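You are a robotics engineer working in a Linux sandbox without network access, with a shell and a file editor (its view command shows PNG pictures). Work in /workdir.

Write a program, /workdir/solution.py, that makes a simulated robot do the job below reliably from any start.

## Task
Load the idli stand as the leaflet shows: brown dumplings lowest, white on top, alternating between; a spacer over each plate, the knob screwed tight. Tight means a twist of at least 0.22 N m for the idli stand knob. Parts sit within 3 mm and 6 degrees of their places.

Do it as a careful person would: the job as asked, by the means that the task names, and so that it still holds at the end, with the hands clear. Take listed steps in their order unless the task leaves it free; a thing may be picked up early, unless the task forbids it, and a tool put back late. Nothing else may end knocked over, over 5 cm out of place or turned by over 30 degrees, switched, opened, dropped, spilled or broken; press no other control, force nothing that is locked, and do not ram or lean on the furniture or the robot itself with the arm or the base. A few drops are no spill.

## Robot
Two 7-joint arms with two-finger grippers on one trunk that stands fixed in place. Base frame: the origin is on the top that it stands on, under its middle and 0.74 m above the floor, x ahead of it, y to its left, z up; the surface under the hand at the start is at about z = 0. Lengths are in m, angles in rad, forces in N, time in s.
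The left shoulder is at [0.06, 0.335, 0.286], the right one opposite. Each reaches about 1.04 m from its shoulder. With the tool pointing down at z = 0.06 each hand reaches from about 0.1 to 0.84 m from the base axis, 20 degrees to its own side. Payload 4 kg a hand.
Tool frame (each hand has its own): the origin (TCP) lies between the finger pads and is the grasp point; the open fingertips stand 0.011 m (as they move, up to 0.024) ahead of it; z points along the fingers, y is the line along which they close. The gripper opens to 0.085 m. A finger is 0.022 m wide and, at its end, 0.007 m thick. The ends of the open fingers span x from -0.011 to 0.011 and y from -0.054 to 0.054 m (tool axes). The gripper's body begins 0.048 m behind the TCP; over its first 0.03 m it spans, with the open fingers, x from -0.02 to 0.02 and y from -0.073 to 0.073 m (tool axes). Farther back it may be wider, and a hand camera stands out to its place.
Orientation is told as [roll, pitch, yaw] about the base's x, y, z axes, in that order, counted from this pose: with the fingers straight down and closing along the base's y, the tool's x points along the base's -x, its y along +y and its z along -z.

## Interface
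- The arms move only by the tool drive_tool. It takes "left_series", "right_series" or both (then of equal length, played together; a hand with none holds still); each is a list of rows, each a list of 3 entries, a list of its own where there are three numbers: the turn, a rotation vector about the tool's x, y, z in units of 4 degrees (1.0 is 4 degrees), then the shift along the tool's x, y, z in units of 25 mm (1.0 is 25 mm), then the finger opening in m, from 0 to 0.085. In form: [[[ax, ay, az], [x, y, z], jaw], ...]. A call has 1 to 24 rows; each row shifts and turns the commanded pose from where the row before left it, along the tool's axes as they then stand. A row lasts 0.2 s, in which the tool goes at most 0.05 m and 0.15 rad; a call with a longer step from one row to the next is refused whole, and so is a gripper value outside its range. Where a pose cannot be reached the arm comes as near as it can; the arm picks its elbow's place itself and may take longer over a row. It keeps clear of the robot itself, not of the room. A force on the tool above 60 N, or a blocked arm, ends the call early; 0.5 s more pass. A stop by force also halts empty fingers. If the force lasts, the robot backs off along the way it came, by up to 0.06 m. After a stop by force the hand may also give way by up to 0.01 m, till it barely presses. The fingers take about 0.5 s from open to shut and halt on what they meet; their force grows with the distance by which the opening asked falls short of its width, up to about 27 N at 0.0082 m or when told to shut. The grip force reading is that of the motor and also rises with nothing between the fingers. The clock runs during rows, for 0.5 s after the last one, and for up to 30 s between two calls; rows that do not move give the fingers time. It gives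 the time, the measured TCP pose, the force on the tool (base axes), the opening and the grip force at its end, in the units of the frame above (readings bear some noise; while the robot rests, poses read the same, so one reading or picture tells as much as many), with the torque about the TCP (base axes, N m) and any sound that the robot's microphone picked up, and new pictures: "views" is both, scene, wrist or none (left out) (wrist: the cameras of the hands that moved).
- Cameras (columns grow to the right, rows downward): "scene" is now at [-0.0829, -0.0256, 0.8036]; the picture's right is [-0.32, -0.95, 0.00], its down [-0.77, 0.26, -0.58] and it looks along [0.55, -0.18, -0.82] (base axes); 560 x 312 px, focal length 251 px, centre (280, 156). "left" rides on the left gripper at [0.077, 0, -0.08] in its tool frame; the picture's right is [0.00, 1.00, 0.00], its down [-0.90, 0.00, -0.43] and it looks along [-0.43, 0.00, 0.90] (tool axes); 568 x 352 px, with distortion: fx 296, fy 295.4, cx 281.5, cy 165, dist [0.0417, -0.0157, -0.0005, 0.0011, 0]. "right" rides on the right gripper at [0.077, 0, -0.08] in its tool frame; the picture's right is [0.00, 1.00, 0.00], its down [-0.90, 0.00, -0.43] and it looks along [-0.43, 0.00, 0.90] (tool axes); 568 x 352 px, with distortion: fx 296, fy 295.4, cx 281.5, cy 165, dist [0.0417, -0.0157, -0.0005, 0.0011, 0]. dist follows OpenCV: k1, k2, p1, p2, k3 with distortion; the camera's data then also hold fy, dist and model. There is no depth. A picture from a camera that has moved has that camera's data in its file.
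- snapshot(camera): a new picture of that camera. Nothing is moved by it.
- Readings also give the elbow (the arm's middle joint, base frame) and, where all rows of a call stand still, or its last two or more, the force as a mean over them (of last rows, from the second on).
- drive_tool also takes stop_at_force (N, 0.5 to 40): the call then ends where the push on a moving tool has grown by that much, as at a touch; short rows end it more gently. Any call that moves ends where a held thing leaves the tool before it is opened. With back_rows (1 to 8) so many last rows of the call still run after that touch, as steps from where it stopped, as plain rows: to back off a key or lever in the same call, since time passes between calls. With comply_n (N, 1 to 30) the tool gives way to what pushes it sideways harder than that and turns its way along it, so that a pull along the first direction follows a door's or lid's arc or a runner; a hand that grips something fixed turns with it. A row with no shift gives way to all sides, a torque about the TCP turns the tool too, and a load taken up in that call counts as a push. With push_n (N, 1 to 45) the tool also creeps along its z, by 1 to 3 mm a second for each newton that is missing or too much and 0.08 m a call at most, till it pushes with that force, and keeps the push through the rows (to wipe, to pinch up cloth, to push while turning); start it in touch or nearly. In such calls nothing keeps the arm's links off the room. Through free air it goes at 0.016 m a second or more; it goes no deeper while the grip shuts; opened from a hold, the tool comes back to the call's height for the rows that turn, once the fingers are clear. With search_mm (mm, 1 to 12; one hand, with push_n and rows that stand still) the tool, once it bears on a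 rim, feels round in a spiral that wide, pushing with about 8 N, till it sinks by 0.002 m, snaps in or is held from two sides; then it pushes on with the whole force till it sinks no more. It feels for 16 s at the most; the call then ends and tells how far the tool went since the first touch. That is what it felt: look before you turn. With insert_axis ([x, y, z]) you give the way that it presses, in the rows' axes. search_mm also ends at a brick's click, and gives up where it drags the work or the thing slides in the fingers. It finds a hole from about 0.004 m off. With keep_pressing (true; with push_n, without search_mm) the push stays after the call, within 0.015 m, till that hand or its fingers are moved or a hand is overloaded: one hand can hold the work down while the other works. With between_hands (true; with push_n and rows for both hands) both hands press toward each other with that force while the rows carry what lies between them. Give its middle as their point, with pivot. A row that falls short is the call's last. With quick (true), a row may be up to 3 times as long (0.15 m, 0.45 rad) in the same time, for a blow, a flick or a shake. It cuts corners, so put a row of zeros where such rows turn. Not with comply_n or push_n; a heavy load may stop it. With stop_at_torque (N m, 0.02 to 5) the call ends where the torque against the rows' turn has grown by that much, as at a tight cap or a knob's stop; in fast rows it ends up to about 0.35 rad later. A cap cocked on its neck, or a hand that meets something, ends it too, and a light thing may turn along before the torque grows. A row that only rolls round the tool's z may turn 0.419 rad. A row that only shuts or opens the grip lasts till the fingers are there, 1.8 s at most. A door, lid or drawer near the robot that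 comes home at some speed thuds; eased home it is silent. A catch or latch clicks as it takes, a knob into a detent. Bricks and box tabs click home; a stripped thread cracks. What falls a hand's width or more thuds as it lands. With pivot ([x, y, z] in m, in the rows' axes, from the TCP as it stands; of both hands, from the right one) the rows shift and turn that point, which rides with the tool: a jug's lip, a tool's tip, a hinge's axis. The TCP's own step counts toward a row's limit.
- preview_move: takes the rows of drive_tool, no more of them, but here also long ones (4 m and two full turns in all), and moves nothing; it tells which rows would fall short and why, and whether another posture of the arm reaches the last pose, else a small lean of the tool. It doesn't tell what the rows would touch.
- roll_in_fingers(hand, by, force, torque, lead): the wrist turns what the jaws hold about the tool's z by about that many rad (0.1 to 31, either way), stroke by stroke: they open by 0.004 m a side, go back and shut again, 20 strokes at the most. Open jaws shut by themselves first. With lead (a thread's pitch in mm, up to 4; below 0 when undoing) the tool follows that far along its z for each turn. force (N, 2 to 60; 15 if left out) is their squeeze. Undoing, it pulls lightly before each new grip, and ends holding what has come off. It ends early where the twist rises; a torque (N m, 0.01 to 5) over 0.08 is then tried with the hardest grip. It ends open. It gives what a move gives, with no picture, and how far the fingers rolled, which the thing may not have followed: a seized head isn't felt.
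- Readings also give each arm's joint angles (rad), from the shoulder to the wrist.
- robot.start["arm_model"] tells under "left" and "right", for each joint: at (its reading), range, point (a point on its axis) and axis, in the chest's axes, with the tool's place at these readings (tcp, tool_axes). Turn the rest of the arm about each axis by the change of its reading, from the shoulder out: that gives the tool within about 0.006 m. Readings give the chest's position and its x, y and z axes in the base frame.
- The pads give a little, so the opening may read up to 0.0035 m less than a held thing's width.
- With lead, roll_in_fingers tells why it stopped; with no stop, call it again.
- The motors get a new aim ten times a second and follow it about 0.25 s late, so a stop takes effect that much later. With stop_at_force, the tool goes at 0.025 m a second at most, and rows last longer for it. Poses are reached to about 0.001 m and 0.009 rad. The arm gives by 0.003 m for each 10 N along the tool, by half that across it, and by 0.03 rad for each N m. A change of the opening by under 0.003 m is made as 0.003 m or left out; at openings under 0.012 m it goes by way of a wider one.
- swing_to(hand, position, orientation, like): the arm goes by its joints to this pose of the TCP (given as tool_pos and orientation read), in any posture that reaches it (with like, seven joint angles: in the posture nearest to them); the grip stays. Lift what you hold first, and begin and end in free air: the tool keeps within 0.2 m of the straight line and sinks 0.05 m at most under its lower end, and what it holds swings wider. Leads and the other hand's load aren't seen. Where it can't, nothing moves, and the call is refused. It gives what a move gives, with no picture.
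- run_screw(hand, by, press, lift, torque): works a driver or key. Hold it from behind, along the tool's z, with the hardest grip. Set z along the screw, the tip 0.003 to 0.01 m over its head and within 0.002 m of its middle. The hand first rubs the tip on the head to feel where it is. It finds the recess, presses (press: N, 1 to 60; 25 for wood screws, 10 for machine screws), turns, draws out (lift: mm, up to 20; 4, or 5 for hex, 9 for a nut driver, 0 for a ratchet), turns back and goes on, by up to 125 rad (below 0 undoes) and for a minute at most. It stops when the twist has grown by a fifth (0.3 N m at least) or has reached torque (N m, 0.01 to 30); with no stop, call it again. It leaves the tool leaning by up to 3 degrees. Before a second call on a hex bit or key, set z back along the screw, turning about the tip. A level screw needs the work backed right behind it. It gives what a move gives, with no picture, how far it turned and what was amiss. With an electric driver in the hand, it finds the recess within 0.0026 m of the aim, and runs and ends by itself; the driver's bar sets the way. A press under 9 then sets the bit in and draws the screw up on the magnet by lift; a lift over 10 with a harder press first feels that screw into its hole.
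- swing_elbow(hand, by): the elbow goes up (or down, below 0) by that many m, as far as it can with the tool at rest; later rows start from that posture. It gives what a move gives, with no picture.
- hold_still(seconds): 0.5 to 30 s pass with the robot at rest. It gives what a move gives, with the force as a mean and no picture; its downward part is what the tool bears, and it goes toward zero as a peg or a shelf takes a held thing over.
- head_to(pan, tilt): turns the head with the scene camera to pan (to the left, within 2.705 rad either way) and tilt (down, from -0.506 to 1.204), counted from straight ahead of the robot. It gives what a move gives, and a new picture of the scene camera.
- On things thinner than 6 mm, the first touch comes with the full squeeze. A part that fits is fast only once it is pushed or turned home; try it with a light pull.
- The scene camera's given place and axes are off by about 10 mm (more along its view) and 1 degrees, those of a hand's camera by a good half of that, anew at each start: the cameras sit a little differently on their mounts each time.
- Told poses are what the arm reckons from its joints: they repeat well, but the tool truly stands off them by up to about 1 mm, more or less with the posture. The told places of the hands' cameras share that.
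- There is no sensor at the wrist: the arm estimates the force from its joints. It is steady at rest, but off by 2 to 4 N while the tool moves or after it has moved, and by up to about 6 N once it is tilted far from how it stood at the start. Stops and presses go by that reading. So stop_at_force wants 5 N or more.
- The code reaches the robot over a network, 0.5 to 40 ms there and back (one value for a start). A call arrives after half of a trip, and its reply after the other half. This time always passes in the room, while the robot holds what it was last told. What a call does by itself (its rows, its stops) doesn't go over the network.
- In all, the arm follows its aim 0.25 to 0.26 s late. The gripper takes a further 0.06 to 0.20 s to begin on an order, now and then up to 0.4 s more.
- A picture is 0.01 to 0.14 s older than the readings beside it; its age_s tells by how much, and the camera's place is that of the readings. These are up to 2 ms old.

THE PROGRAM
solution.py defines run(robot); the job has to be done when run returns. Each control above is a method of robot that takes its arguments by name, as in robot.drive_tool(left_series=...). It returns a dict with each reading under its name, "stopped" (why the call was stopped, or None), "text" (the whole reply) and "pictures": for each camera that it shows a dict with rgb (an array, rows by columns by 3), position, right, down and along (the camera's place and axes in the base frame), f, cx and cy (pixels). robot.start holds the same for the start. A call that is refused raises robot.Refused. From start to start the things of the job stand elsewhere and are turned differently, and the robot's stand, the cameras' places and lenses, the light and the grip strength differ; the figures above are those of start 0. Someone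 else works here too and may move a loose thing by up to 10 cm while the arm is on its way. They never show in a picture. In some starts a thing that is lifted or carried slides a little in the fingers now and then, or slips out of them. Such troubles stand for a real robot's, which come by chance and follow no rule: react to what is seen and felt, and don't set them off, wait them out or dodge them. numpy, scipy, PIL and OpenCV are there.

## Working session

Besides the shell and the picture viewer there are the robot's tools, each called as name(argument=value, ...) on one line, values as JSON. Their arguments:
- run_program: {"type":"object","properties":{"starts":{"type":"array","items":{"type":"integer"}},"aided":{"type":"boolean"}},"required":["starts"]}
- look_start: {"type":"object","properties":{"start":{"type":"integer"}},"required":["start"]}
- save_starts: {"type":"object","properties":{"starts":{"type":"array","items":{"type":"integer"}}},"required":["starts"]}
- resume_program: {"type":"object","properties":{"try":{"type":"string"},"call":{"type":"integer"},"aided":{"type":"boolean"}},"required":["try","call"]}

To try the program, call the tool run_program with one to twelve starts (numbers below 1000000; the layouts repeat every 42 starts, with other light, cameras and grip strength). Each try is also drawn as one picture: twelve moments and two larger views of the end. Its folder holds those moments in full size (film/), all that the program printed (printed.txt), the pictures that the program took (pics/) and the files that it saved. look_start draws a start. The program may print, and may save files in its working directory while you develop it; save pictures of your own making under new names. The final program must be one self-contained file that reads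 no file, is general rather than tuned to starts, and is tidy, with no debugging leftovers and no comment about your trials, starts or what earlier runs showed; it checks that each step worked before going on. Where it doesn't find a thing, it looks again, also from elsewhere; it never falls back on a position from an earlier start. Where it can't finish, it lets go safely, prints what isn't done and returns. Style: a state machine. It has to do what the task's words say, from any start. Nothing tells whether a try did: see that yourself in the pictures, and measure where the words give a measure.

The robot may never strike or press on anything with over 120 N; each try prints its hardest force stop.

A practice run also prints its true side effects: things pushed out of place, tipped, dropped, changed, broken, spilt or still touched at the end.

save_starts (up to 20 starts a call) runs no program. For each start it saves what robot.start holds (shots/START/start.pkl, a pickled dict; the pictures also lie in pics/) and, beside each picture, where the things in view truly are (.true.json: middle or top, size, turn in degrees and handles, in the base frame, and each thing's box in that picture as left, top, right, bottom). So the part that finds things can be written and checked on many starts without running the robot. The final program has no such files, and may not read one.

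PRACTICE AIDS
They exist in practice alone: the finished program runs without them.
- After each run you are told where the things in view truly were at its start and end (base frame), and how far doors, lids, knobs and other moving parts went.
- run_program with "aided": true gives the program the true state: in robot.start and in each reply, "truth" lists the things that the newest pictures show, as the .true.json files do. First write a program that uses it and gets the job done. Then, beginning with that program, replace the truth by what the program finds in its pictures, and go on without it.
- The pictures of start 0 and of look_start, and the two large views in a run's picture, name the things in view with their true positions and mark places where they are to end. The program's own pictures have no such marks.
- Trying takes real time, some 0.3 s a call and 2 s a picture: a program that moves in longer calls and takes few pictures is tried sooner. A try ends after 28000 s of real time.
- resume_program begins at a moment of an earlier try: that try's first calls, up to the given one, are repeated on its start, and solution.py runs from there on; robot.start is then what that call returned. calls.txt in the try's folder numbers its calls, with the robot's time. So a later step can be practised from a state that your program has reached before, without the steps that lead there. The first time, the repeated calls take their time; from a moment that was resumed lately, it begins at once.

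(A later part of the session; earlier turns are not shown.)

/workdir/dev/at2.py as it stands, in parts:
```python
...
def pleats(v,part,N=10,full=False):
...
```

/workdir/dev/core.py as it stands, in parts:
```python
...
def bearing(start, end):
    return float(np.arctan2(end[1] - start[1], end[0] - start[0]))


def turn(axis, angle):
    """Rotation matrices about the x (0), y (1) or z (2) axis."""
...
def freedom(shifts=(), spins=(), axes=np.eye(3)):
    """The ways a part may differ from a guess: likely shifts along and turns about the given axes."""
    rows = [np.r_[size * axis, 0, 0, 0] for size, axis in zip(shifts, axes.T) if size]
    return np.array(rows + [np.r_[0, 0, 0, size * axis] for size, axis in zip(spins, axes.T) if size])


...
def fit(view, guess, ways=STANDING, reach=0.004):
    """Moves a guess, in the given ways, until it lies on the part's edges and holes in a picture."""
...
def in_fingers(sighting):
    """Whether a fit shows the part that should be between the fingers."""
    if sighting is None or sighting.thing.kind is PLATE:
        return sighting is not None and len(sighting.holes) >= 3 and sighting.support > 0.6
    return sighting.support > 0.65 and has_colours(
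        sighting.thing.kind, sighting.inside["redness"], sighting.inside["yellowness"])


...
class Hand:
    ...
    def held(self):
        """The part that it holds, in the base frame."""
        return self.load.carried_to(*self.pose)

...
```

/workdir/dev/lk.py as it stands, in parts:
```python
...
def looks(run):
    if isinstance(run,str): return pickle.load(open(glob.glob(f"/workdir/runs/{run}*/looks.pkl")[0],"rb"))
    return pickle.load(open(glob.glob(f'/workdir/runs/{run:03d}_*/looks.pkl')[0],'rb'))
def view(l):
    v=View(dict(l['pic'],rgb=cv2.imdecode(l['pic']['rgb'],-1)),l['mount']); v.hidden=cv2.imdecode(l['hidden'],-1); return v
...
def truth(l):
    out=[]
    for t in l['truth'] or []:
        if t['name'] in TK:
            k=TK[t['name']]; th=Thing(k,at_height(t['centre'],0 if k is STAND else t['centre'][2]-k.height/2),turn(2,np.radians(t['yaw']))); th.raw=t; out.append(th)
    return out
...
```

```bash
cd /workdir/dev; cat > q3.py <<'E'
from at2 import *
R={True:[],False:[]}
for run in ('034_start1','034_start5','034_start9'):
    for i,l in enumerate(looks(run)):
        if l['state'] not in('carry','recover') or not l['load'] or 'dump' not in l['load'][0]: continue
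        v=view(l); H=held(l); real=any(t.kind is H.kind and np.linalg.norm(t.at-H.at)<0.008 for t in truth(l))
        along=turn(2,bearing((0,0),l['pose'][1][:,1])); ways=freedom((0.0005,0.001,0.002),(),along)
        for reach in(0.003,0.008):
            s=fit(v,H,ways,reach)
            if in_fingers(s): break
        if in_fingers(s): R[real].append(f"{run[-1]}.{i}{l['state'][0]}{H.kind.name[0]} sup{s.support:.2f} d{np.linalg.norm(s.thing.at-H.at)*1e3:.1f} p{pleats(v,s.thing):.2f}")
        elif real: print('missed',run,i)
print(' | '.join(x.split(' ',1)[1] for x in R[True])); print(R[False])
E
python3 q3.py
```

```text
sup1.00 d0.8 p0.17 | sup1.00 d0.5 p0.21 | sup0.88 d0.7 p0.20 | sup1.00 d1.0 p0.64 | sup1.00 d0.7 p0.62 | sup1.00 d0.7 p0.42 | sup1.00 d0.9 p0.18 | sup0.93 d0.4 p0.23 | sup1.00 d0.5 p0.26 | sup1.00 d0.6 p0.16 | sup1.00 d1.3 p0.17 | sup1.00 d0.9 p0.22 | sup1.00 d0.9 p0.35 | sup0.86 d0.4 p0.28 | sup1.00 d1.0 p0.27 | sup0.91 d1.2 p0.42 | sup1.00 d0.6 p0.34 | sup1.00 d0.9 p0.29 | sup0.97 d0.3 p0.41 | sup1.00 d0.9 p0.17 | sup1.00 d0.6 p0.23 | sup0.97 d2.0 p0.38 | sup1.00 d1.0 p0.43 | sup1.00 d0.5 p0.25 | sup1.00 d0.4 p0.23
['1.38cb sup0.69 d2.8 p0.33', '1.72rw sup0.68 d8.5 p0.29', '5.69rw sup0.76 d7.1 p0.24', '5.94rw sup1.00 d7.2 p0.40', '5.103cw sup1.00 d0.4 p0.17', '5.112cw sup1.00 d1.2 p0.55', '9.32rb sup0.88 d3.8 p0.46', '9.73rw sup1.00 d12.3 p0.49', '9.88cw sup0.97 d1.0 p0.34']
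```

```bash
cd /workdir; ls; wc -l src/*.py; ls dev | head -100; cat dev/build.py; cat dev/ed.py
```

```text
dev
pics
runs
shots
solution.py
src
start0
   86 src/a_head.py
  110 src/b_arm.py
   83 src/d_view.py
  122 src/e_room.py
  121 src/f_things.py
  251 src/f_when_seen.py
  149 src/g_plan.py
  269 src/h_world.py
  187 src/k_rig.py
  654 src/m_job.py
 2032 total
at0.py
at1.py
at2.py
build.py
c1.py
c2.pkl
c2.py
col.py
core.py
crop.py
dry.py
e1.py
e2.py
e3.py
ed.py
lay.py
lg.py
lib0.py
lib1.py
lk.py
m1.png
m2.png
meas.py
meas2.py
mont.py
o1.txt
o2.txt
p1.py
p2.py
p3.py
q1.py
q2.py
q3.py
t1.py
t2.py
t3.py
t4.py
tab.py
th.py
top.py
tri.py
w.py
x0.pkl
x1.py
x10.py
x1b.py
x2.py
x3.py
x4.py
x5.py
x6.py
x7.py
x8.py
x9.py
xb.py
z1.py
z2.py
z3.py
z4.py
z5.py
z6.py
import glob,sys
core=''.join(open(f).read() for f in sorted(glob.glob('/workdir/src/*.py'))).rstrip()+'\n'
open('/workdir/dev/core.py','w').write(core)
extra=''.join('\n\n'+open('/workdir/dev/'+f).read() for f in sys.argv[1:] if f!='final')
if len(sys.argv)>1: open('/workdir/solution.py','w').write(core+extra)
def sub(path, old, new):
    path='/workdir/src/'+path if '/' not in path else path
    s=open(path).read(); assert s.count(old)==1,(path,old,s.count(old)); open(path,'w').write(s.replace(old,new))
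def between(path, first, last, new):
    path='/workdir/src/'+path if '/' not in path else path
    s=open(path).read(); assert s.count(first)==1,(first,s.count(first)); a=s.index(first); b=s.index(last,a) if last else len(s)
    open(path,'w').write(s[:a]+new+s[b:])
A,B,D,E,T,F,G,W,K,J='a_head.py b_arm.py d_view.py e_room.py f_things.py f_when_seen.py g_plan.py h_world.py k_rig.py m_job.py'.split()
```

```bash
cd /workdir; cat src/a_head.py src/b_arm.py src/d_view.py src/f_things.py
```

```text
"""Loads the idli stand: three plates, a spacer and four dumplings on each, then the knob.

Layers, from the bottom up: geometry, arm model, obstacles, cameras and detectors, motion,
and the state machine (class Job) that works through the leaflet's steps.
Lengths are in metres and angles in radians, in the robot's base frame unless noted.
"""
from dataclasses import dataclass, field
from enum import Enum
from itertools import chain

import cv2
import numpy as np
from scipy import ndimage
from scipy.optimize import least_squares
from scipy.sparse.csgraph import dijkstra
from scipy.spatial import cKDTree
from scipy.spatial.transform import Rotation

SIDES = ("left", "right")
UP = np.array([0.0, 0.0, 1.0])
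DEG = np.pi / 180


# ---------------------------------------------------------------- geometry

def wrap(angle, period=2 * np.pi):
    return (angle + period / 2) % period - period / 2


def flat(heading):
    """Level unit vector(s) with the given heading."""
    return np.stack([np.cos(heading), np.sin(heading), np.zeros_like(heading)], -1)


def at_height(point, z):
    return np.array([point[0], point[1], z], float)


def gap(a, b):
    """Level distance between two points."""
    return float(np.hypot(a[0] - b[0], a[1] - b[1]))


def bearing(start, end):
    return float(np.arctan2(end[1] - start[1], end[0] - start[0]))


def turn(axis, angle):
    """Rotation matrices about the x (0), y (1) or z (2) axis."""
    angle = np.asarray(angle, float)
    i, j = (axis + 1) % 3, (axis + 2) % 3
    out = np.zeros(angle.shape + (3, 3))
    out[..., axis, axis] = 1
    out[..., i, i] = out[..., j, j] = np.cos(angle)
    out[..., j, i] = np.sin(angle)
    out[..., i, j] = -np.sin(angle)
    return out


def rotation(vector):
    return Rotation.from_rotvec(vector).as_matrix()


def rotation_vector(matrix):
    return Rotation.from_matrix(matrix).as_rotvec()


def tool_axes(heading, lean):
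    """Fingers down, leaned toward the heading; a positive lean puts the camera on top."""
    return turn(2, heading) @ turn(1, np.pi - np.asarray(lean)) @ turn(2, np.pi)


def ring(radius, z, count, phase=0.0):
    return radius * flat(phase + np.arange(count) * 2 * np.pi / count) + z * UP


FINGERS_DOWN = np.diag([-1.0, 1.0, -1.0])


def axes_from_angles(angles):
    return Rotation.from_euler("xyz", angles).as_matrix() @ FINGERS_DOWN


def angles_from_axes(axes):
    return Rotation.from_matrix(axes @ FINGERS_DOWN).as_euler("xyz")


# ---------------------------------------------------------------- arm and hand model

def fingertip(opening):
    """How far the fingertips stand ahead of the TCP at this opening."""
    return np.sqrt(0.057 ** 2 - (opening / 2 - 0.006) ** 2) - 0.033


def hand_balls(opening):
    """The gripper, its camera and the wrist as balls (x, y, z, radius) in the tool frame."""
    tip, half = fingertip(opening), opening / 2
    balls = []
    for s in (-1, 1):
        balls += [(x, s * (half + 0.0035), tip - back, 0.0037)
                  for x in (-0.008, 0, 0.008) for back in (0.003, 0.013, 0.023)]
        balls += [(0, s * (half + 0.011), tip - 0.036, 0.013),
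                  (0, s * (half + 0.020), tip - 0.054, 0.016),
                  (0, s * (0.040 + 0.35 * half), -0.050, 0.016),
                  (0, s * 0.053, -0.070, 0.019),
                  (0, s * 0.020, -0.066, 0.022),
                  (0, s * 0.025, -0.090, 0.022),
                  (0.047, s * 0.026, -0.154, 0.026)]
    balls += [(*point, 0.016) for point in ring(0.023, -0.111, 8)]
    balls += [(0.079, 0, -0.100, 0.021), (0.055, 0, -0.115, 0.015), (0.047, 0, -0.154, 0.026),
              (-0.040, 0, -0.094, 0.019), (-0.040, 0, -0.113, 0.019),
              (0, 0, -0.135, 0.040), (0, 0, -0.170, 0.044), (0, 0, -0.215, 0.048),
              (0, 0, -0.262, 0.055), (0, 0, -0.310, 0.065)]
    return np.array(balls)


def carried(balls, position, axes):
    """Balls given in a frame, for many poses of that frame: (poses, balls, 4)."""
    centres = position[..., None, :] + balls[:, :3] @ np.swapaxes(axes, -1, -2)
    return np.concatenate([centres, np.broadcast_to(balls[:, 3:], centres.shape[:-1] + (1,))], -1)


class Arm:
    """Closed-form kinematics of one arm; the third joint is the free parameter."""

    def __init__(self, start, side):
        model = start["arm_model"][side]
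        points = np.array(model["point"] + [model["tcp"]], float)
        axes = np.array(model["axis"], float)
        tool = np.array(model["tool_axes"], float).T
        for i in reversed(range(7)):
            back = rotation(-model["at"][i] * axes[i] / np.linalg.norm(axes[i]))
            points[i + 1:] = (points[i + 1:] - points[i]) @ back.T + points[i]
            axes[i + 1:] = axes[i + 1:] @ back.T
            tool = back @ tool
        points += start["chest position"]
        self.side = side
        self.sign = np.sign([axes[i, 1 if i % 2 else 2] for i in range(7)])
        self.limits = np.array(model["range"], float)
        self.tool = turn(2, np.arctan2(tool[1, 0], tool[0, 0]))
        self.shoulder = at_height(points[0], points[1, 2])
        self.offsets = points[2, 1] - points[0, 1], points[4, 1] - points[2, 1]
        self.upper, self.fore, self.hand = np.diff(points[[1, 3, 5, 7], 2])

    def forward(self, joints):
        """TCP, tool axes, elbow and wrist for joint angles (..., 7)."""
        c = np.moveaxis(np.asarray(joints) * self.sign, -1, 0)
        axes = turn(2, c[0])
        elbow = self.shoulder + axes[..., 1] * self.offsets[0]
        axes = axes @ turn(1, c[1]) @ turn(2, c[2])
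        elbow = elbow + axes[..., 2] * self.upper
        wrist = elbow + axes[..., 1] * self.offsets[1]
        axes = axes @ turn(1, c[3]) @ turn(2, c[4])
        wrist = wrist + axes[..., 2] * self.fore
        axes = axes @ turn(1, c[5]) @ turn(2, c[6]) @ self.tool
        return wrist + axes[..., 2] * self.hand, axes, elbow, wrist

    def inverse(self, position, axes, twist, flip):
        """Joint angles (nan out of reach) for a pose, a twist of the upper arm and a wrist branch."""
        reach = position - axes[..., 2] * self.hand - self.shoulder
        near, far = self.offsets
        a, b = 2 * self.upper * self.fore, 2 * near * self.fore * np.sin(twist)
        rest = ((reach ** 2).sum(-1) - self.upper ** 2 - self.fore ** 2 - near ** 2 - far ** 2
                - 2 * near * far * np.cos(twist))
        with np.errstate(invalid="ignore"):
            bend = np.arctan2(b, a) + np.arccos(rest / np.hypot(a, b))
            out = self.fore * np.sin(bend)
            aside = out * np.sin(twist) + far * np.cos(twist) + near
            ahead = np.sqrt(reach[..., 0] ** 2 + reach[..., 1] ** 2 - aside ** 2)
        pan = wrap(np.arctan2(reach[..., 1], reach[..., 0]) - np.arctan2(aside, ahead))
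        lift = np.arctan2(ahead, reach[..., 2]) - np.arctan2(
            out * np.cos(twist) - far * np.sin(twist), self.upper + self.fore * np.cos(bend))
        forearm = turn(2, pan) @ turn(1, lift) @ turn(2, twist) @ turn(1, bend)
        m = np.swapaxes(forearm, -1, -2) @ axes @ self.tool.T
        wrist = (np.arctan2(flip * m[..., 1, 2], flip * m[..., 0, 2]),
                 flip * np.arccos(np.clip(m[..., 2, 2], -1, 1)),
                 np.arctan2(flip * m[..., 2, 1], -flip * m[..., 2, 0]))
        return np.stack(np.broadcast_arrays(pan, lift, twist, bend, *wrist), -1) * self.sign

    def slack(self, joints):
        """Distance of the tightest joint from its end."""
        room = np.minimum(joints - self.limits[:, 0], self.limits[:, 1] - joints).min(-1)
        return np.nan_to_num(room, nan=-1.0)

    def link_balls(self, elbow, wrist):
        """The upper arm (first five) and the forearm as balls."""
        share = np.linspace(0.2, 1, 5)[:, None]
        upper = self.shoulder + share * (elbow[..., None, :] - self.shoulder)
        fore = elbow[..., None, :] + share * (wrist - elbow)[..., None, :]
        centres = np.concatenate([upper, fore], -2)
        return np.concatenate([centres, np.full(centres.shape[:-1] + (1,), 0.065)], -1)

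    def balls(self, joints, hand):
        position, axes, elbow, wrist = self.forward(joints)
        return np.concatenate([self.link_balls(elbow, wrist), carried(hand, position, axes)], -2)


# ---------------------------------------------------------------- pictures

class View:
    """One picture with its camera. `mount` corrects the camera's told pose (turn, shift)."""

    def __init__(self, picture, mount=None):
        self.picture = picture
        self.rgb = np.ascontiguousarray(picture["rgb"])
        self.size = np.array(self.rgb.shape[1::-1])
        self.focal = np.array([picture["f"], picture.get("fy") or picture["f"]], float)
        self.centre = np.array([picture["cx"], picture["cy"]], float)
        self.dist = np.zeros(5) if picture.get("dist") is None else np.array(picture["dist"], float)
        self.hidden = np.zeros(self.rgb.shape[:2], np.uint8)
        smooth = cv2.GaussianBlur(self.rgb.astype(np.float32), (0, 0), 0.7)
        self.colour = smooth @ np.array([(1 / 3, 1 / 3, 1 / 3), (1.2, -1.2, 0), (0, 0.8, -0.8)], np.float32).T
        red, green, blue = cv2.split(np.log(smooth + 6))
        self.light = (red + green + blue) / 3
        self.redness = red - green
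        self.warmth = red - blue
        self.yellowness = 2 * green - red - blue
        self.trusted = mount is not None
        self.remount(mount if self.trusted else np.zeros(6))

    def remount(self, mount):
        told = np.array([self.picture[key] for key in ("right", "down", "along")], float).T
        self.axes = told @ rotation(mount[:3])
        self.origin = np.array(self.picture["position"], float) + told @ mount[3:]

    def project(self, points):
        """Pixels of points (..., 3); far outside the picture for what the lens cannot see."""
        local = (np.asarray(points, float) - self.origin) @ self.axes
        depth = np.maximum(local[..., 2], 1e-4)
        x, y = local[..., 0] / depth, local[..., 1] / depth
        k1, k2, p1, p2, k3 = self.dist
        r2 = np.minimum(x * x + y * y, 2.0)
        scale = 1 + r2 * (k1 + r2 * (k2 + r2 * k3))
        xc, yc = np.clip(x, -2, 2), np.clip(y, -2, 2)
        u = x * scale + 2 * p1 * xc * yc + p2 * (r2 + 2 * xc * xc)
        v = y * scale + 2 * p2 * xc * yc + p1 * (r2 + 2 * yc * yc)
        return np.clip(np.stack([u, v], -1) * self.focal + self.centre, -3e3, 3e3)

    def rays(self, pixels):
        matrix = np.array([[self.focal[0], 0, self.centre[0]], [0, self.focal[1], self.centre[1]], [0, 0, 1]])
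        ideal = cv2.undistortPoints(np.array(pixels, float).reshape(-1, 1, 2), matrix, self.dist)[:, 0]
        return np.c_[ideal, np.ones(len(ideal))] @ self.axes.T

    def onto(self, pixels, z):
        """Where these pixels' rays meet the level plane at height z."""
        rays = self.rays(pixels)
        return self.origin + rays * ((z - self.origin[2]) / np.minimum(rays[:, 2], -1e-3))[:, None]

    def scale_at(self, point):
        """Pixels per metre at a point."""
        return self.focal[0] / max(float((point - self.origin) @ self.axes[:, 2]), 1e-3)

    def sample(self, image, pixels):
        """Interpolated values of an image of this view at pixels (..., 2)."""
        pixels = np.asarray(pixels, np.float32)
        grid = pixels.reshape(-1, pixels.shape[-2] if pixels.ndim > 1 else 1, 2)
        values = cv2.remap(image, grid, None, cv2.INTER_LINEAR, borderMode=cv2.BORDER_REPLICATE)
        return values.reshape(pixels.shape[:-1] + image.shape[2:])

    def shows(self, pixels):
        """Which pixels are inside the picture and not covered by the robot."""
        inside = ((pixels >= 1) & (pixels <= self.size - 2)).all(-1)
        return inside & (self.sample(self.hidden, pixels) == 0)

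    def cover(self, points):
        """Marks what a convex body with these corners covers."""
        ahead = points[(points - self.origin) @ self.axes[:, 2] > 0.01]
        if len(ahead) > 2:
            cv2.fillConvexPoly(self.hidden, cv2.convexHull(self.project(ahead).round().astype(np.int32)), 255)

    def hide(self, balls):
        """Marks what these balls cover."""
        for ball in balls:
            sight = ball[:3] - self.origin
            distance = np.linalg.norm(sight)
            if distance > 1.2 * ball[3] and sight @ self.axes[:, 2] > 0.2 * distance:
                across = np.linalg.svd(sight[None])[2][1:]
                self.cover(ball[:3] + ring(ball[3], 0, 16)[:, :2] @ across)


# ---------------------------------------------------------------- the parts

PLATE_FACE, HUB_TOP, HUB_RADIUS, BORE_RADIUS = 0.012, 0.026, 0.011, 0.0045
WELL_CIRCLE, WELL_FLOOR = 0.046, 0.002
COLLAR_TOP, ROD_TOP, ROD_RADIUS, TIER = 0.022, 0.163, 0.004, 0.044
ROD_SHOULDER = 0.152        # above it the rod is a thinner thread
STEAM_HOLES = np.vstack([ring(0.052, PLATE_FACE, 4), ring(0.064, PLATE_FACE, 4, 6 * DEG),
                         ring(0.064, PLATE_FACE, 4, -6 * DEG)])


@dataclass(frozen=True)
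class Kind:
    """A kind of part: its shape and how it is held."""
    name: str
    profile: tuple          # (radius, height) points of its outline, from the base up
    rough: float            # how far the true outline strays from that
    width: float            # between the fingers when held
    clear: float            # the opening with which the fingers go round it
    bite: float             # how far above its base the fingers end
    leans: tuple            # leans of the tool in degrees, the best first

    @property
    def radius(self):
        return max(r for r, _ in self.profile)

    @property
    def waist(self):
        """The height at which it is widest."""
        return float(np.mean([z for r, z in self.profile if r == self.radius]))

    @property
    def height(self):
        return self.profile[-1][1]


DUMPLING = dict(profile=((0.011, 0), (0.0160, 0.005), (0.0178, 0.012), (0.0158, 0.019), (0.009, 0.027), (0.001, 0.033)),
                rough=0.0007, width=0.035, clear=0.048, bite=0.0075, leans=(0, 10, -10, 20, -20, 30, -30, 40, 50))
PLATE = Kind("plate", ((0.066, 0), (0.082, PLATE_FACE - 0.001), (0.082, PLATE_FACE), (HUB_RADIUS, HUB_TOP)),
             0.0001, 0.022, 0.044, 0.0147, (40, 47, 34, 54, 61))
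SPACER = Kind("spacer", ((0.011, 0), (0.011, 0.018)), 0.0001, 0.022, 0.042, 0.003, (40, 47, 34, 54, 61, 20, 0, -20))
KNOB = Kind("knob", ((0.0105, 0), (0.018, 0.014), (0.018, 0.025), (0.016, 0.027)),
            0.0005, 0.0355, 0.054, 0.008, (0, 20, -20, 40, -35, 55))
BROWN = Kind("brown dumpling", **DUMPLING)
WHITE = Kind("white dumpling", **DUMPLING)
STAND = Kind("stand", ((0.062, 0), (0.062, 0.003), (HUB_RADIUS, COLLAR_TOP)), 0.0001, 0.008, 0.040, 0.130, (47, 54, 61))
DUMPLINGS = (BROWN, WHITE)


@dataclass(eq=False)
class Thing:
    """One part: the middle of its base and its own axes. A plate's x axis points to steam holes."""
    kind: Kind
    at: np.ndarray
    axes: np.ndarray = field(default_factory=lambda: np.eye(3))

    @property
    def yaw(self):
        return bearing((0, 0), self.axes[:, 0])

    @property
    def tilt(self):
        return float(np.arccos(np.clip(self.axes[2, 2], -1, 1)))

    @property
    def middle(self):
        return self.place(self.kind.waist * UP)

    def place(self, points):
        """Points of the part's own frame, in the frame that the part is given in."""
        return self.at + points @ self.axes.T

    def moved(self, motion):
        """The part after a shift (first three numbers) and a turn about its middle (last three)."""
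        spin = rotation(motion[3:])
        return Thing(self.kind, self.middle + motion[:3] + spin @ (self.at - self.middle), spin @ self.axes)

    def seen_from(self, position, axes):
        return Thing(self.kind, (self.at - position) @ axes, axes.T @ self.axes)

    def carried_to(self, position, axes):
        return Thing(self.kind, position + axes @ self.at, axes @ self.axes)

    def skin(self, count=72):
        """Points on its surface, in its own frame."""
        return np.vstack([ring(radius, z, count) for radius, z in self.kind.profile])

    def posts(self):
        """Upright cylinders (x, y, radius, top) that hold it."""
        x, y, z = self.at
        if self.kind is PLATE:
            return [(x, y, PLATE.radius, z + PLATE_FACE), (x, y, HUB_RADIUS, z + HUB_TOP)]
        if self.kind is STAND:
            return [(x, y, STAND.radius, 0.008), (x, y, 0.035, 0.016), (x, y, HUB_RADIUS, COLLAR_TOP),
                    (x, y, ROD_RADIUS, ROD_TOP)]
        points = self.place(self.skin(12))
        return [(*self.middle[:2], np.hypot(*(points - self.middle)[:, :2].T).max(), points[:, 2].max())]

    def balls(self):
        """Balls that hold it, for when it is carried."""
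        if self.kind is PLATE:
            rim = np.vstack([ring(0.071, 0.008, 16), ring(0.035, 0.008, 6)])
            return np.c_[self.place(rim), np.full(len(rim), 0.012)]
        if self.kind is STAND:
            return np.c_[self.place(ring(0.052, 0.010, 12)), np.full(12, 0.010)]
        return np.array([[*self.middle, self.kind.radius + 0.002]])


def well_of(plate, index):
    return plate.place(ring(WELL_CIRCLE, WELL_FLOOR, 4, 45 * DEG)[index])


def grip_offset(kind, heading, lean):
    """From the middle of a part's base to the TCP, with the pads' lowest corner on the part's axis."""
    axes = tool_axes(heading, lean)
    tip = fingertip(kind.width)
    corner = -0.011 * np.clip(lean / (35 * DEG), -1, 1)
    offset = -axes[..., 0] * corner - axes[..., 2] * tip
    offset[..., 2] = kind.bite + tip * np.cos(lean) + 0.011 * abs(np.sin(lean))
    return offset
```

```bash
cd /workdir; cat src/e_room.py src/f_when_seen.py
```

```text
# ---------------------------------------------------------------- the room

TABLE_SIZE = np.array([1.35, 0.87])
LEAFLET_WIDTH, LEAFLET_DEPTH, LEAFLET_LEAN, LEAFLET_HEIGHT = 0.42, 0.215, 0.145, 0.266
TRAY_SIZE, TRAY_FLOOR, TRAY_RIM = np.array([0.292, 0.224]), 0.004, 0.013


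@dataclass
class Patch:
    """A rectangle lying level: its middle, the heading of its length, its length and width."""
    centre: np.ndarray
    heading: float
    size: np.ndarray

    def local(self, points):
        return (np.asarray(points) - self.centre) @ turn(2, self.heading)

    def world(self, points):
        return np.asarray(points, float) @ turn(2, self.heading).T + self.centre

    def inset(self, points):
        """How far inside the rectangle the points are; negative outside."""
        return (self.size / 2 - np.abs(self.local(points)[..., :2])).min(-1)


def level_grid(centre, half, step, z=0.0):
    ticks = np.arange(-half, half + step / 2, step)
    x, y = np.meshgrid(centre[0] + ticks, centre[1] + ticks)
    return np.stack([x, y, np.full_like(x, z)], -1)


def vote(views, measure, points):
    """The mean of a per-pixel measure over the views that show each point; 0 where none does."""
    total, weight = np.zeros(points.shape[:-1]), np.zeros(points.shape[:-1])
    for view in views:
        pixels = view.project(points)
        shown = view.shows(pixels)
        total += shown * view.sample(measure(view), pixels)
        weight += shown
    return total / np.maximum(weight, 1)


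def best_patch(score, grid, size, headings):
    """The rectangle of this size that collects most of a score given on a level grid."""
    step = grid[0, 1, 0] - grid[0, 0, 0]
    middle = (len(score) - 1) / 2
    box = tuple(int(n) for n in 2 * np.round(size / step / 2 - 0.5) + 1)
    best = (-np.inf, None)
    for heading in headings:
        spin = cv2.getRotationMatrix2D((middle, middle), heading / DEG, 1)
        turned = cv2.warpAffine(score.astype(np.float32), spin, score.shape)
        _, value, _, cell = cv2.minMaxLoc(cv2.boxFilter(turned, -1, box, borderType=cv2.BORDER_CONSTANT))
        if value > best[0]:
            centre = grid.mean((0, 1)) + turn(2, heading) @ np.r_[(np.array(cell) - middle) * step, 0]
            best = (value, Patch(at_height(centre, 0), heading, size))
    return best


def woodiness(view):
    """From -0.4 on grey things to 1 on the table's top."""
    return np.clip((view.warmth - np.percentile(view.warmth, 12) - 0.26) / 0.15, -0.4, 1).astype(np.float32)


def leafiness(view):
    """From -1 to 1 on the green leaf of the tray."""
    return np.clip((-view.redness - 0.07) / 0.08, -1, 1)


def find_table(views):
    grid = level_grid((0.2, 0), 1.5, 0.01)
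    return best_patch(vote(views, woodiness, grid), grid, TABLE_SIZE, np.arange(0, 180, 1.5) * DEG)[1]


def find_leaflet(views, table):
    """The table turned so that its y axis points to the leaflet's side, and the leaflet's footprint."""
    across = np.linspace(-1, 1, 21) * LEAFLET_WIDTH / 2
    sheet = np.array([(x, LEAFLET_LEAN * s, LEAFLET_HEIGHT * s) for x in across for s in (0.04, 0.12, 0.2, 0.3)])
    before = np.array([(x, -0.012, 0) for x in across])
    beside = np.array([(side * (LEAFLET_WIDTH / 2 + out), LEAFLET_LEAN * s, LEAFLET_HEIGHT * s)
                       for side in (-1, 1) for out in (0.012, 0.03) for s in np.linspace(0, 0.3, 8)])
    points = np.vstack([sheet, before, beside])
    weights = np.r_[np.full(len(sheet), -1.0), np.full(len(before), 2.0), np.full(len(beside), 1.0)]
    feet = np.array([(x, table.size[1] / 2 - LEAFLET_DEPTH + y, 0)
                     for x in np.arange(-0.45, 0.45, 0.01) for y in np.arange(-0.04, 0.041, 0.005)])
    options = []
    for heading in (table.heading, table.heading + np.pi):
        turned = Patch(table.centre, heading, table.size)
        scores = vote(views, woodiness, turned.world(feet[:, None] + points)) @ weights
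        options.append((scores.max(), turned, feet[scores.argmax()]))
    _, table, foot = max(options, key=lambda option: option[0])
    centre = table.world(foot + [0, LEAFLET_DEPTH / 2, 0])
    return table, Patch(centre, table.heading, np.array([LEAFLET_WIDTH, LEAFLET_DEPTH]))


def refine_leaflet(views, leaflet):
    """Moves the leaflet's footprint until the sheet's lower edges lie where wood turns to paper."""
    half, foot = LEAFLET_WIDTH / 2, -LEAFLET_DEPTH / 2
    edges = [((x, foot, 0), (0, 1, 0)) for x in np.linspace(-half, half, 20)]
    edges += [((side * half, foot + LEAFLET_LEAN * s, LEAFLET_HEIGHT * s), (-side, 0, 0))
              for side in (-1, 1) for s in np.linspace(0.03, 0.3, 5)]
    points, inward = np.array(edges, float).swapaxes(0, 1)
    shifts = level_grid((0, 0), 0.036, 0.003).reshape(-1, 1, 3)
    best = (6.0, leaflet)
    for heading in leaflet.heading + np.arange(-3, 3.1) * DEG:
        turned = Patch(leaflet.centre, heading, leaflet.size)
        steps = np.zeros((len(shifts), len(points)))
        for view in views:
            paper, wood = (view.project(turned.world(shifts + points + side * inward)) for side in (0.003, -0.003))
            step = view.sample(view.light - view.warmth, paper) - view.sample(view.light - view.warmth, wood)
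            steps += np.clip(step, 0, 1.2) * view.shows(paper) * view.shows(wood)
        scores = steps.sum(1)
        if scores.max() > best[0]:
            best = (scores.max(), Patch(turned.world(shifts[scores.argmax(), 0]), heading, leaflet.size))
    return best[1]


def find_tray(views, around, half, step):
    grid = level_grid(around, half, step, TRAY_FLOOR)
    leaf = best_patch(vote(views, leafiness, grid), grid, TRAY_SIZE - 0.02, np.arange(0, 180, 2) * DEG)[1]
    return Patch(leaf.centre, leaf.heading, TRAY_SIZE)


# ---------------------------------------------------------------- finding parts in pictures

def freedom(shifts=(), spins=(), axes=np.eye(3)):
    """The ways a part may differ from a guess: likely shifts along and turns about the given axes."""
    rows = [np.r_[size * axis, 0, 0, 0] for size, axis in zip(shifts, axes.T) if size]
    return np.array(rows + [np.r_[0, 0, 0, size * axis] for size, axis in zip(spins, axes.T) if size])


STANDING = freedom((0.02, 0.02), (0, 0, 0.2))
STACKED = freedom((0.02, 0.02, 0.002), (0.02, 0.02, 0.2))


@dataclass
class Sighting:
    """A part as fitted to one picture."""
    thing: Thing
    shown: float            # the share of its outline that the picture shows
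    support: float          # the share of that which lies on an edge
    holes: dict             # of a plate: the pixels of the steam holes that were found
    inside: dict            # its colour
    outside: dict           # the colour round it

    def contrast(self, name):
        return self.inside[name] - self.outside[name]


def outline(view, thing, count=48):
    """Points of a part (in its own frame) on its outline in a picture, and the outward normals there."""
    points, normals = thing.skin(), ring(1, 0, count)[:, :2]
    return points[(view.project(thing.place(points)) @ normals.T).argmax(0)], normals


def nearest_edges(view, pixels, normals, reach, shade=None):
    """The likeliest colour edge along each normal: how far out it lies, and how strong it is.

    With `shade`, an image of the view, the edges are those at which it falls off outward.
    """
    steps = np.arange(-np.ceil(reach) - 1, np.ceil(reach) + 1.1, 0.5)
    lines = pixels[:, None] + normals[:, None] * steps[:, None]
    aside = normals[:, None, ::-1] * (1, -1)
    values = sum(view.sample(view.colour if shade is None else shade, lines + side * aside) for side in (-1, 0, 1)) / 3
    slope = -np.gradient(values, 0.5, axis=1)
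    if shade is None:
        slope = np.linalg.norm(slope, axis=-1) / (values[..., 0].mean(1)[:, None] + 15)
    before, here, after = slope[:, :-2], slope[:, 1:-1], slope[:, 2:]
    peaks = np.where((here >= before) & (here > after) & view.shows(lines)[:, 1:-1], here, 0)
    best = np.arange(len(pixels)), (peaks * np.exp(-(steps[1:-1] / reach) ** 2)).argmax(1)
    bend = np.minimum(before[best] + after[best] - 2 * here[best], -1e-6)
    return steps[1:-1][best[1]] + np.clip(0.25 * (before[best] - after[best]) / bend, -0.3, 0.3), peaks[best]


def steam_holes(view, plate, slack):
    """Looks for the pattern of holes on a plate's face; returns the turn that fits and the holes' pixels."""
    step = 0.0005
    face = level_grid((0, 0), 0.076, step, PLATE_FACE)
    pixels = view.project(plate.place(face))
    picture = view.sample(view.colour, pixels)
    blur = [cv2.GaussianBlur(picture, (0, 0), size / step) for size in (0.0009, 0.0022)]
    spot = (blur[0] - blur[1]) / (blur[1][..., :1] + 15)
    strength = np.hypot(np.minimum(spot[..., 0], 0), np.linalg.norm(spot[..., 1:], axis=-1))
    strength *= ndimage.minimum_filter(view.shows(pixels), 11)
    cells = np.argwhere((strength == ndimage.maximum_filter(strength, 7)) & (strength > 0.018))
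    if len(cells) < 3:
        return 0.0, {}
    spots, scores = face[tuple(cells.T)], np.minimum(strength[tuple(cells.T)], 0.08)
    shifts = level_grid((0, 0), slack, 0.001).reshape(-1, 1, 3)
    turns = np.arange(-45, 45) * DEG
    places = (STEAM_HOLES @ np.swapaxes(turn(2, turns), 1, 2))[:, None] + shifts
    distance, nearest = cKDTree(spots).query(places)
    matches = scores[nearest] * np.exp(-(distance / 0.0014) ** 2)
    best = np.unravel_index(matches.sum(-1).argmax(), matches.shape[:2])
    found = {}
    for index in np.flatnonzero(distance[best] < 0.0016):
        row, column = cells[nearest[best][index]]
        patch = np.s_[max(row - 4, 0):row + 5, max(column - 4, 0):column + 5]
        weights = np.maximum(strength[patch] - 0.5 * strength[row, column], 0)[..., None]
        found[index] = (pixels[patch] * weights).sum((0, 1)) / weights.sum()
    return turns[best[0]], found


def fit(view, guess, ways=STANDING, reach=0.004):
    """Moves a guess, in the given ways, until it lies on the part's edges and holes in a picture."""
    scale = view.scale_at(guess.middle)
    noise = np.hypot(0.5, guess.kind.rough * scale)
    shade = None
    if guess.kind in DUMPLINGS and ways is STANDING and guess.at[2] > COLLAR_TOP:   # not the well's rim
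        shade = view.light if guess.kind is WHITE else view.redness + 0.02 * view.colour[..., 1]
    amounts, thing, holes = np.zeros(len(ways) + 1), guess, {}
    rounds = [max(reach * scale, 3), max(reach * scale / 2, 3 * noise), 3 * noise]
    for number, span in enumerate(rounds):
        if guess.kind is PLATE and number:
            spin, holes = steam_holes(view, thing, 0.003 if number == 1 else 0.001)
            guess, thing = (Thing(PLATE, part.at, part.axes @ turn(2, spin)) for part in (guess, thing))
        points, normals = outline(view, thing)
        pixels = view.project(thing.place(points))
        shown = view.shows(pixels - 2 * normals) & view.shows(pixels + 2 * normals)
        if shown.sum() < 8:
            return None
        offsets, strength = nearest_edges(view, pixels, normals, span, shade)
        edges = (pixels * normals).sum(1) + offsets
        weights = shown * np.minimum(strength / 0.06, 1) / noise * (0.4 if len(holes) > 4 else 1)
        marks, targets = STEAM_HOLES[list(holes)], np.reshape(list(holes.values()), (-1, 2))

        def misses(amounts):
            part = guess.moved(amounts[:-1] @ ways)
            seen = view.project(part.place(np.vstack([points, marks])))
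            off_edge = (seen[:len(points)] * normals).sum(1) + amounts[-1] * noise / 2 - edges
            return np.r_[weights * off_edge, (seen[len(points):] - targets).ravel() / 0.4, amounts]

        amounts = least_squares(misses, amounts, loss="cauchy", f_scale=span / noise / 2, xtol=1e-3, ftol=1e-3).x
        thing = guess.moved(amounts[:-1] @ ways)
        left = np.abs(misses(amounts)[:len(points)]) / np.maximum(weights, 1e-6)
        support = ((left < max(span / 1.5, 2 * noise)) & (strength > 0.025))[shown].mean()
        if support < 0.4:
            return None
    middle = view.project(thing.middle)
    inner = np.vstack([middle + share * (pixels[shown] - middle) for share in (0.55, 0.75)])
    outer = (pixels + normals * (2.5 + 0.0015 * scale))[shown]
    inside, outside = ({name: float(np.median(view.sample(getattr(view, name), band)))
                        for name in ("light", "warmth", "redness", "yellowness")} for band in (inner, outer))
    return Sighting(thing, shown.mean(), support, holes, inside, outside)


def prominence(view, kind):
    """A picture in which this kind of part is bright against the table and the tray."""
    if kind is SPACER:
        return view.yellowness * (view.redness > -0.05)
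    if kind is KNOB:
        return -0.5 * view.light - view.warmth
    if kind is WHITE:
        return view.light - 0.5 * view.warmth
    if kind is BROWN:
        return 2 * (np.minimum(view.redness, 0.15) - view.yellowness)
    return 0.3 * view.light - view.warmth


def blobs(view, kind, z):
    """Pixels where a picture has a blob like this kind of part standing at height z, the likeliest first."""
    step = 0.004 if kind.radius > 0.05 else 0.0025
    grid = level_grid(view.onto([view.centre], z)[0], min(1.4 * (view.origin[2] - z), 0.5), step, z + kind.waist)
    pixels = view.project(grid)
    shown = view.shows(pixels).astype(np.float32)
    values = view.sample(prominence(view, kind), pixels) * shown
    radii = np.linalg.norm(level_grid((0, 0), step * np.ceil(1.2 * kind.radius / step + 3), step), axis=-1)
    means, enough = [], True
    for area in (radii < kind.radius, (radii > kind.radius + step) & (radii < 1.2 * kind.radius + 3 * step)):
        total, share = (cv2.filter2D(image, -1, area / area.sum(), borderType=cv2.BORDER_CONSTANT)
                        for image in (values, shown))
        means.append(total / np.maximum(share, 0.01))
        enough &= share > 0.4
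    score = (means[0] - means[1]) * enough
    peaks = (score == ndimage.maximum_filter(score, int(2 * kind.radius / step))) & (score > 0.12)
    middles = pixels[peaks][np.argsort(-score[peaks])]
    patches = middles[:, None] + ring(0.55 * kind.radius * view.focal[0] / (view.origin[2] - z), 0, 12)[:, :2]
    return [middle for middle, patch in zip(middles, patches) if has_colours(
        kind, *(np.median(view.sample(image, patch)) for image in (view.redness, view.yellowness)))][:9]


def has_colours(kind, redness, yellowness):
    if kind is SPACER:
        return redness > 0 and yellowness > 0.4
    if kind is BROWN:
        return redness > 0.16 and yellowness < 0.2
    return -0.15 < redness < 0.18 and abs(yellowness) < 0.35


def recognised(sighting):
    """Whether a fit has the outline and the colours of its kind, and stands out as that kind does."""
    if sighting is None:
        return False
    kind = sighting.thing.kind
    if kind is PLATE and len(sighting.holes) >= 6 and sighting.support > 0.5:
        return True
    lighter, warmer = sighting.contrast("light"), sighting.contrast("warmth")
    stands_out = {WHITE: lighter > 0.3, KNOB: lighter < 0.05 and lighter + warmer < -0.35,
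                  PLATE: warmer < -0.12, STAND: warmer < -0.12}.get(kind, True)
    return (sighting.shown > 0.45 and sighting.support > 0.8 and stands_out
            and has_colours(kind, sighting.inside["redness"], sighting.inside["yellowness"]))


def confirmed(sighting):
    """Whether a fit bears out a part that is known to be about there; glare may wash out its colours."""
    return recognised(sighting) or sighting is not None and sighting.shown > 0.45 and sighting.support > 0.85 and (
        abs(sighting.contrast("light")) + abs(sighting.contrast("warmth")) > 0.12)


def in_fingers(sighting):
    """Whether a fit shows the part that should be between the fingers."""
    if sighting is None or sighting.thing.kind is PLATE:
        return sighting is not None and len(sighting.holes) >= 3 and sighting.support > 0.6
    return sighting.support > 0.65 and has_colours(
        sighting.thing.kind, sighting.inside["redness"], sighting.inside["yellowness"])


def in_place(sighting, goal):
    """Whether a fit shows the part at or near its goal on the stand, where steel is all round it."""
    if sighting is None or abs(sighting.thing.at[2] - goal.at[2]) > 0.005:
        return False
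    if goal.kind in (PLATE, STAND):
        unmoved = gap(sighting.thing.at, goal.at) < 0.004 and sighting.shown > 0.22 and sighting.support > 0.9
        return unmoved or recognised(sighting) and (goal.kind is STAND or len(sighting.holes) >= 3)
    return (sighting.support > 0.65 and (goal.kind is not WHITE or sighting.contrast("light") > 0.15)
            and has_colours(goal.kind, sighting.inside["redness"], sighting.inside["yellowness"]))


def spot(view, kind, floor):
    """The parts of one kind in a picture; floor(point) is the height that a part there stands on."""
    found = []
    for pixel in blobs(view, kind, floor(None)):
        z = floor(view.onto([pixel], floor(None) + kind.waist)[0])
        sighting = fit(view, Thing(kind, at_height(view.onto([pixel], z + kind.waist)[0], z)), reach=0.005)
        if recognised(sighting) and all(gap(sighting.thing.at, other.thing.at) > kind.radius for other in found):
            found.append(sighting)
    return found


def find_near(view, guess, ways, accept, others=()):
    """Fits a part at its expected place; failing that, where its like shows nearby, away from the others."""
    sighting = fit(view, guess, ways, reach=0.007)
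    if accept(sighting):
        return sighting
    places = [s.thing.at for s in spot(view, guess.kind, lambda _: guess.at[2]) if gap(s.thing.at, guess.at) < 0.15]
    for place in sorted(places, key=lambda place: gap(place, guess.at)):
        sighting = fit(view, Thing(guess.kind, place, guess.axes), ways)
        if accept(sighting) and all(gap(place, other.at) > 0.04 for other in others):
            return sighting
    return None


def calibrate(views, sightings):
    """A hand camera's mount, and the scatter in pixels, from its pictures of one plate at rest.

    The holes of one picture share the arm's error, so their mean counts for less than their pattern.
    """
    ways = freedom((0.01, 0.01, 0.0005), (0, 0, 0.1))
    spread = np.repeat([0.01, 0.005], 3)
    plate = sightings[0].thing

    def pixel_misses(amounts):
        part = plate.moved(amounts[6:] @ ways)
        for view, sighting in zip(views, sightings):
            view.remount(amounts[:6] * spread)
            yield view.project(part.place(STEAM_HOLES[list(sighting.holes)])) - list(sighting.holes.values())

    def misses(amounts):
        return np.concatenate([amounts] + [np.r_[off.mean(0) / 0.6, (off - off.mean(0)).ravel() / 0.2]
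                                           for off in pixel_misses(amounts)])

    amounts = least_squares(misses, np.zeros(6 + len(ways)), loss="soft_l1", f_scale=2.0).x
    return amounts[:6] * spread, np.percentile(np.abs(np.vstack(list(pixel_misses(amounts)))), 80)
```

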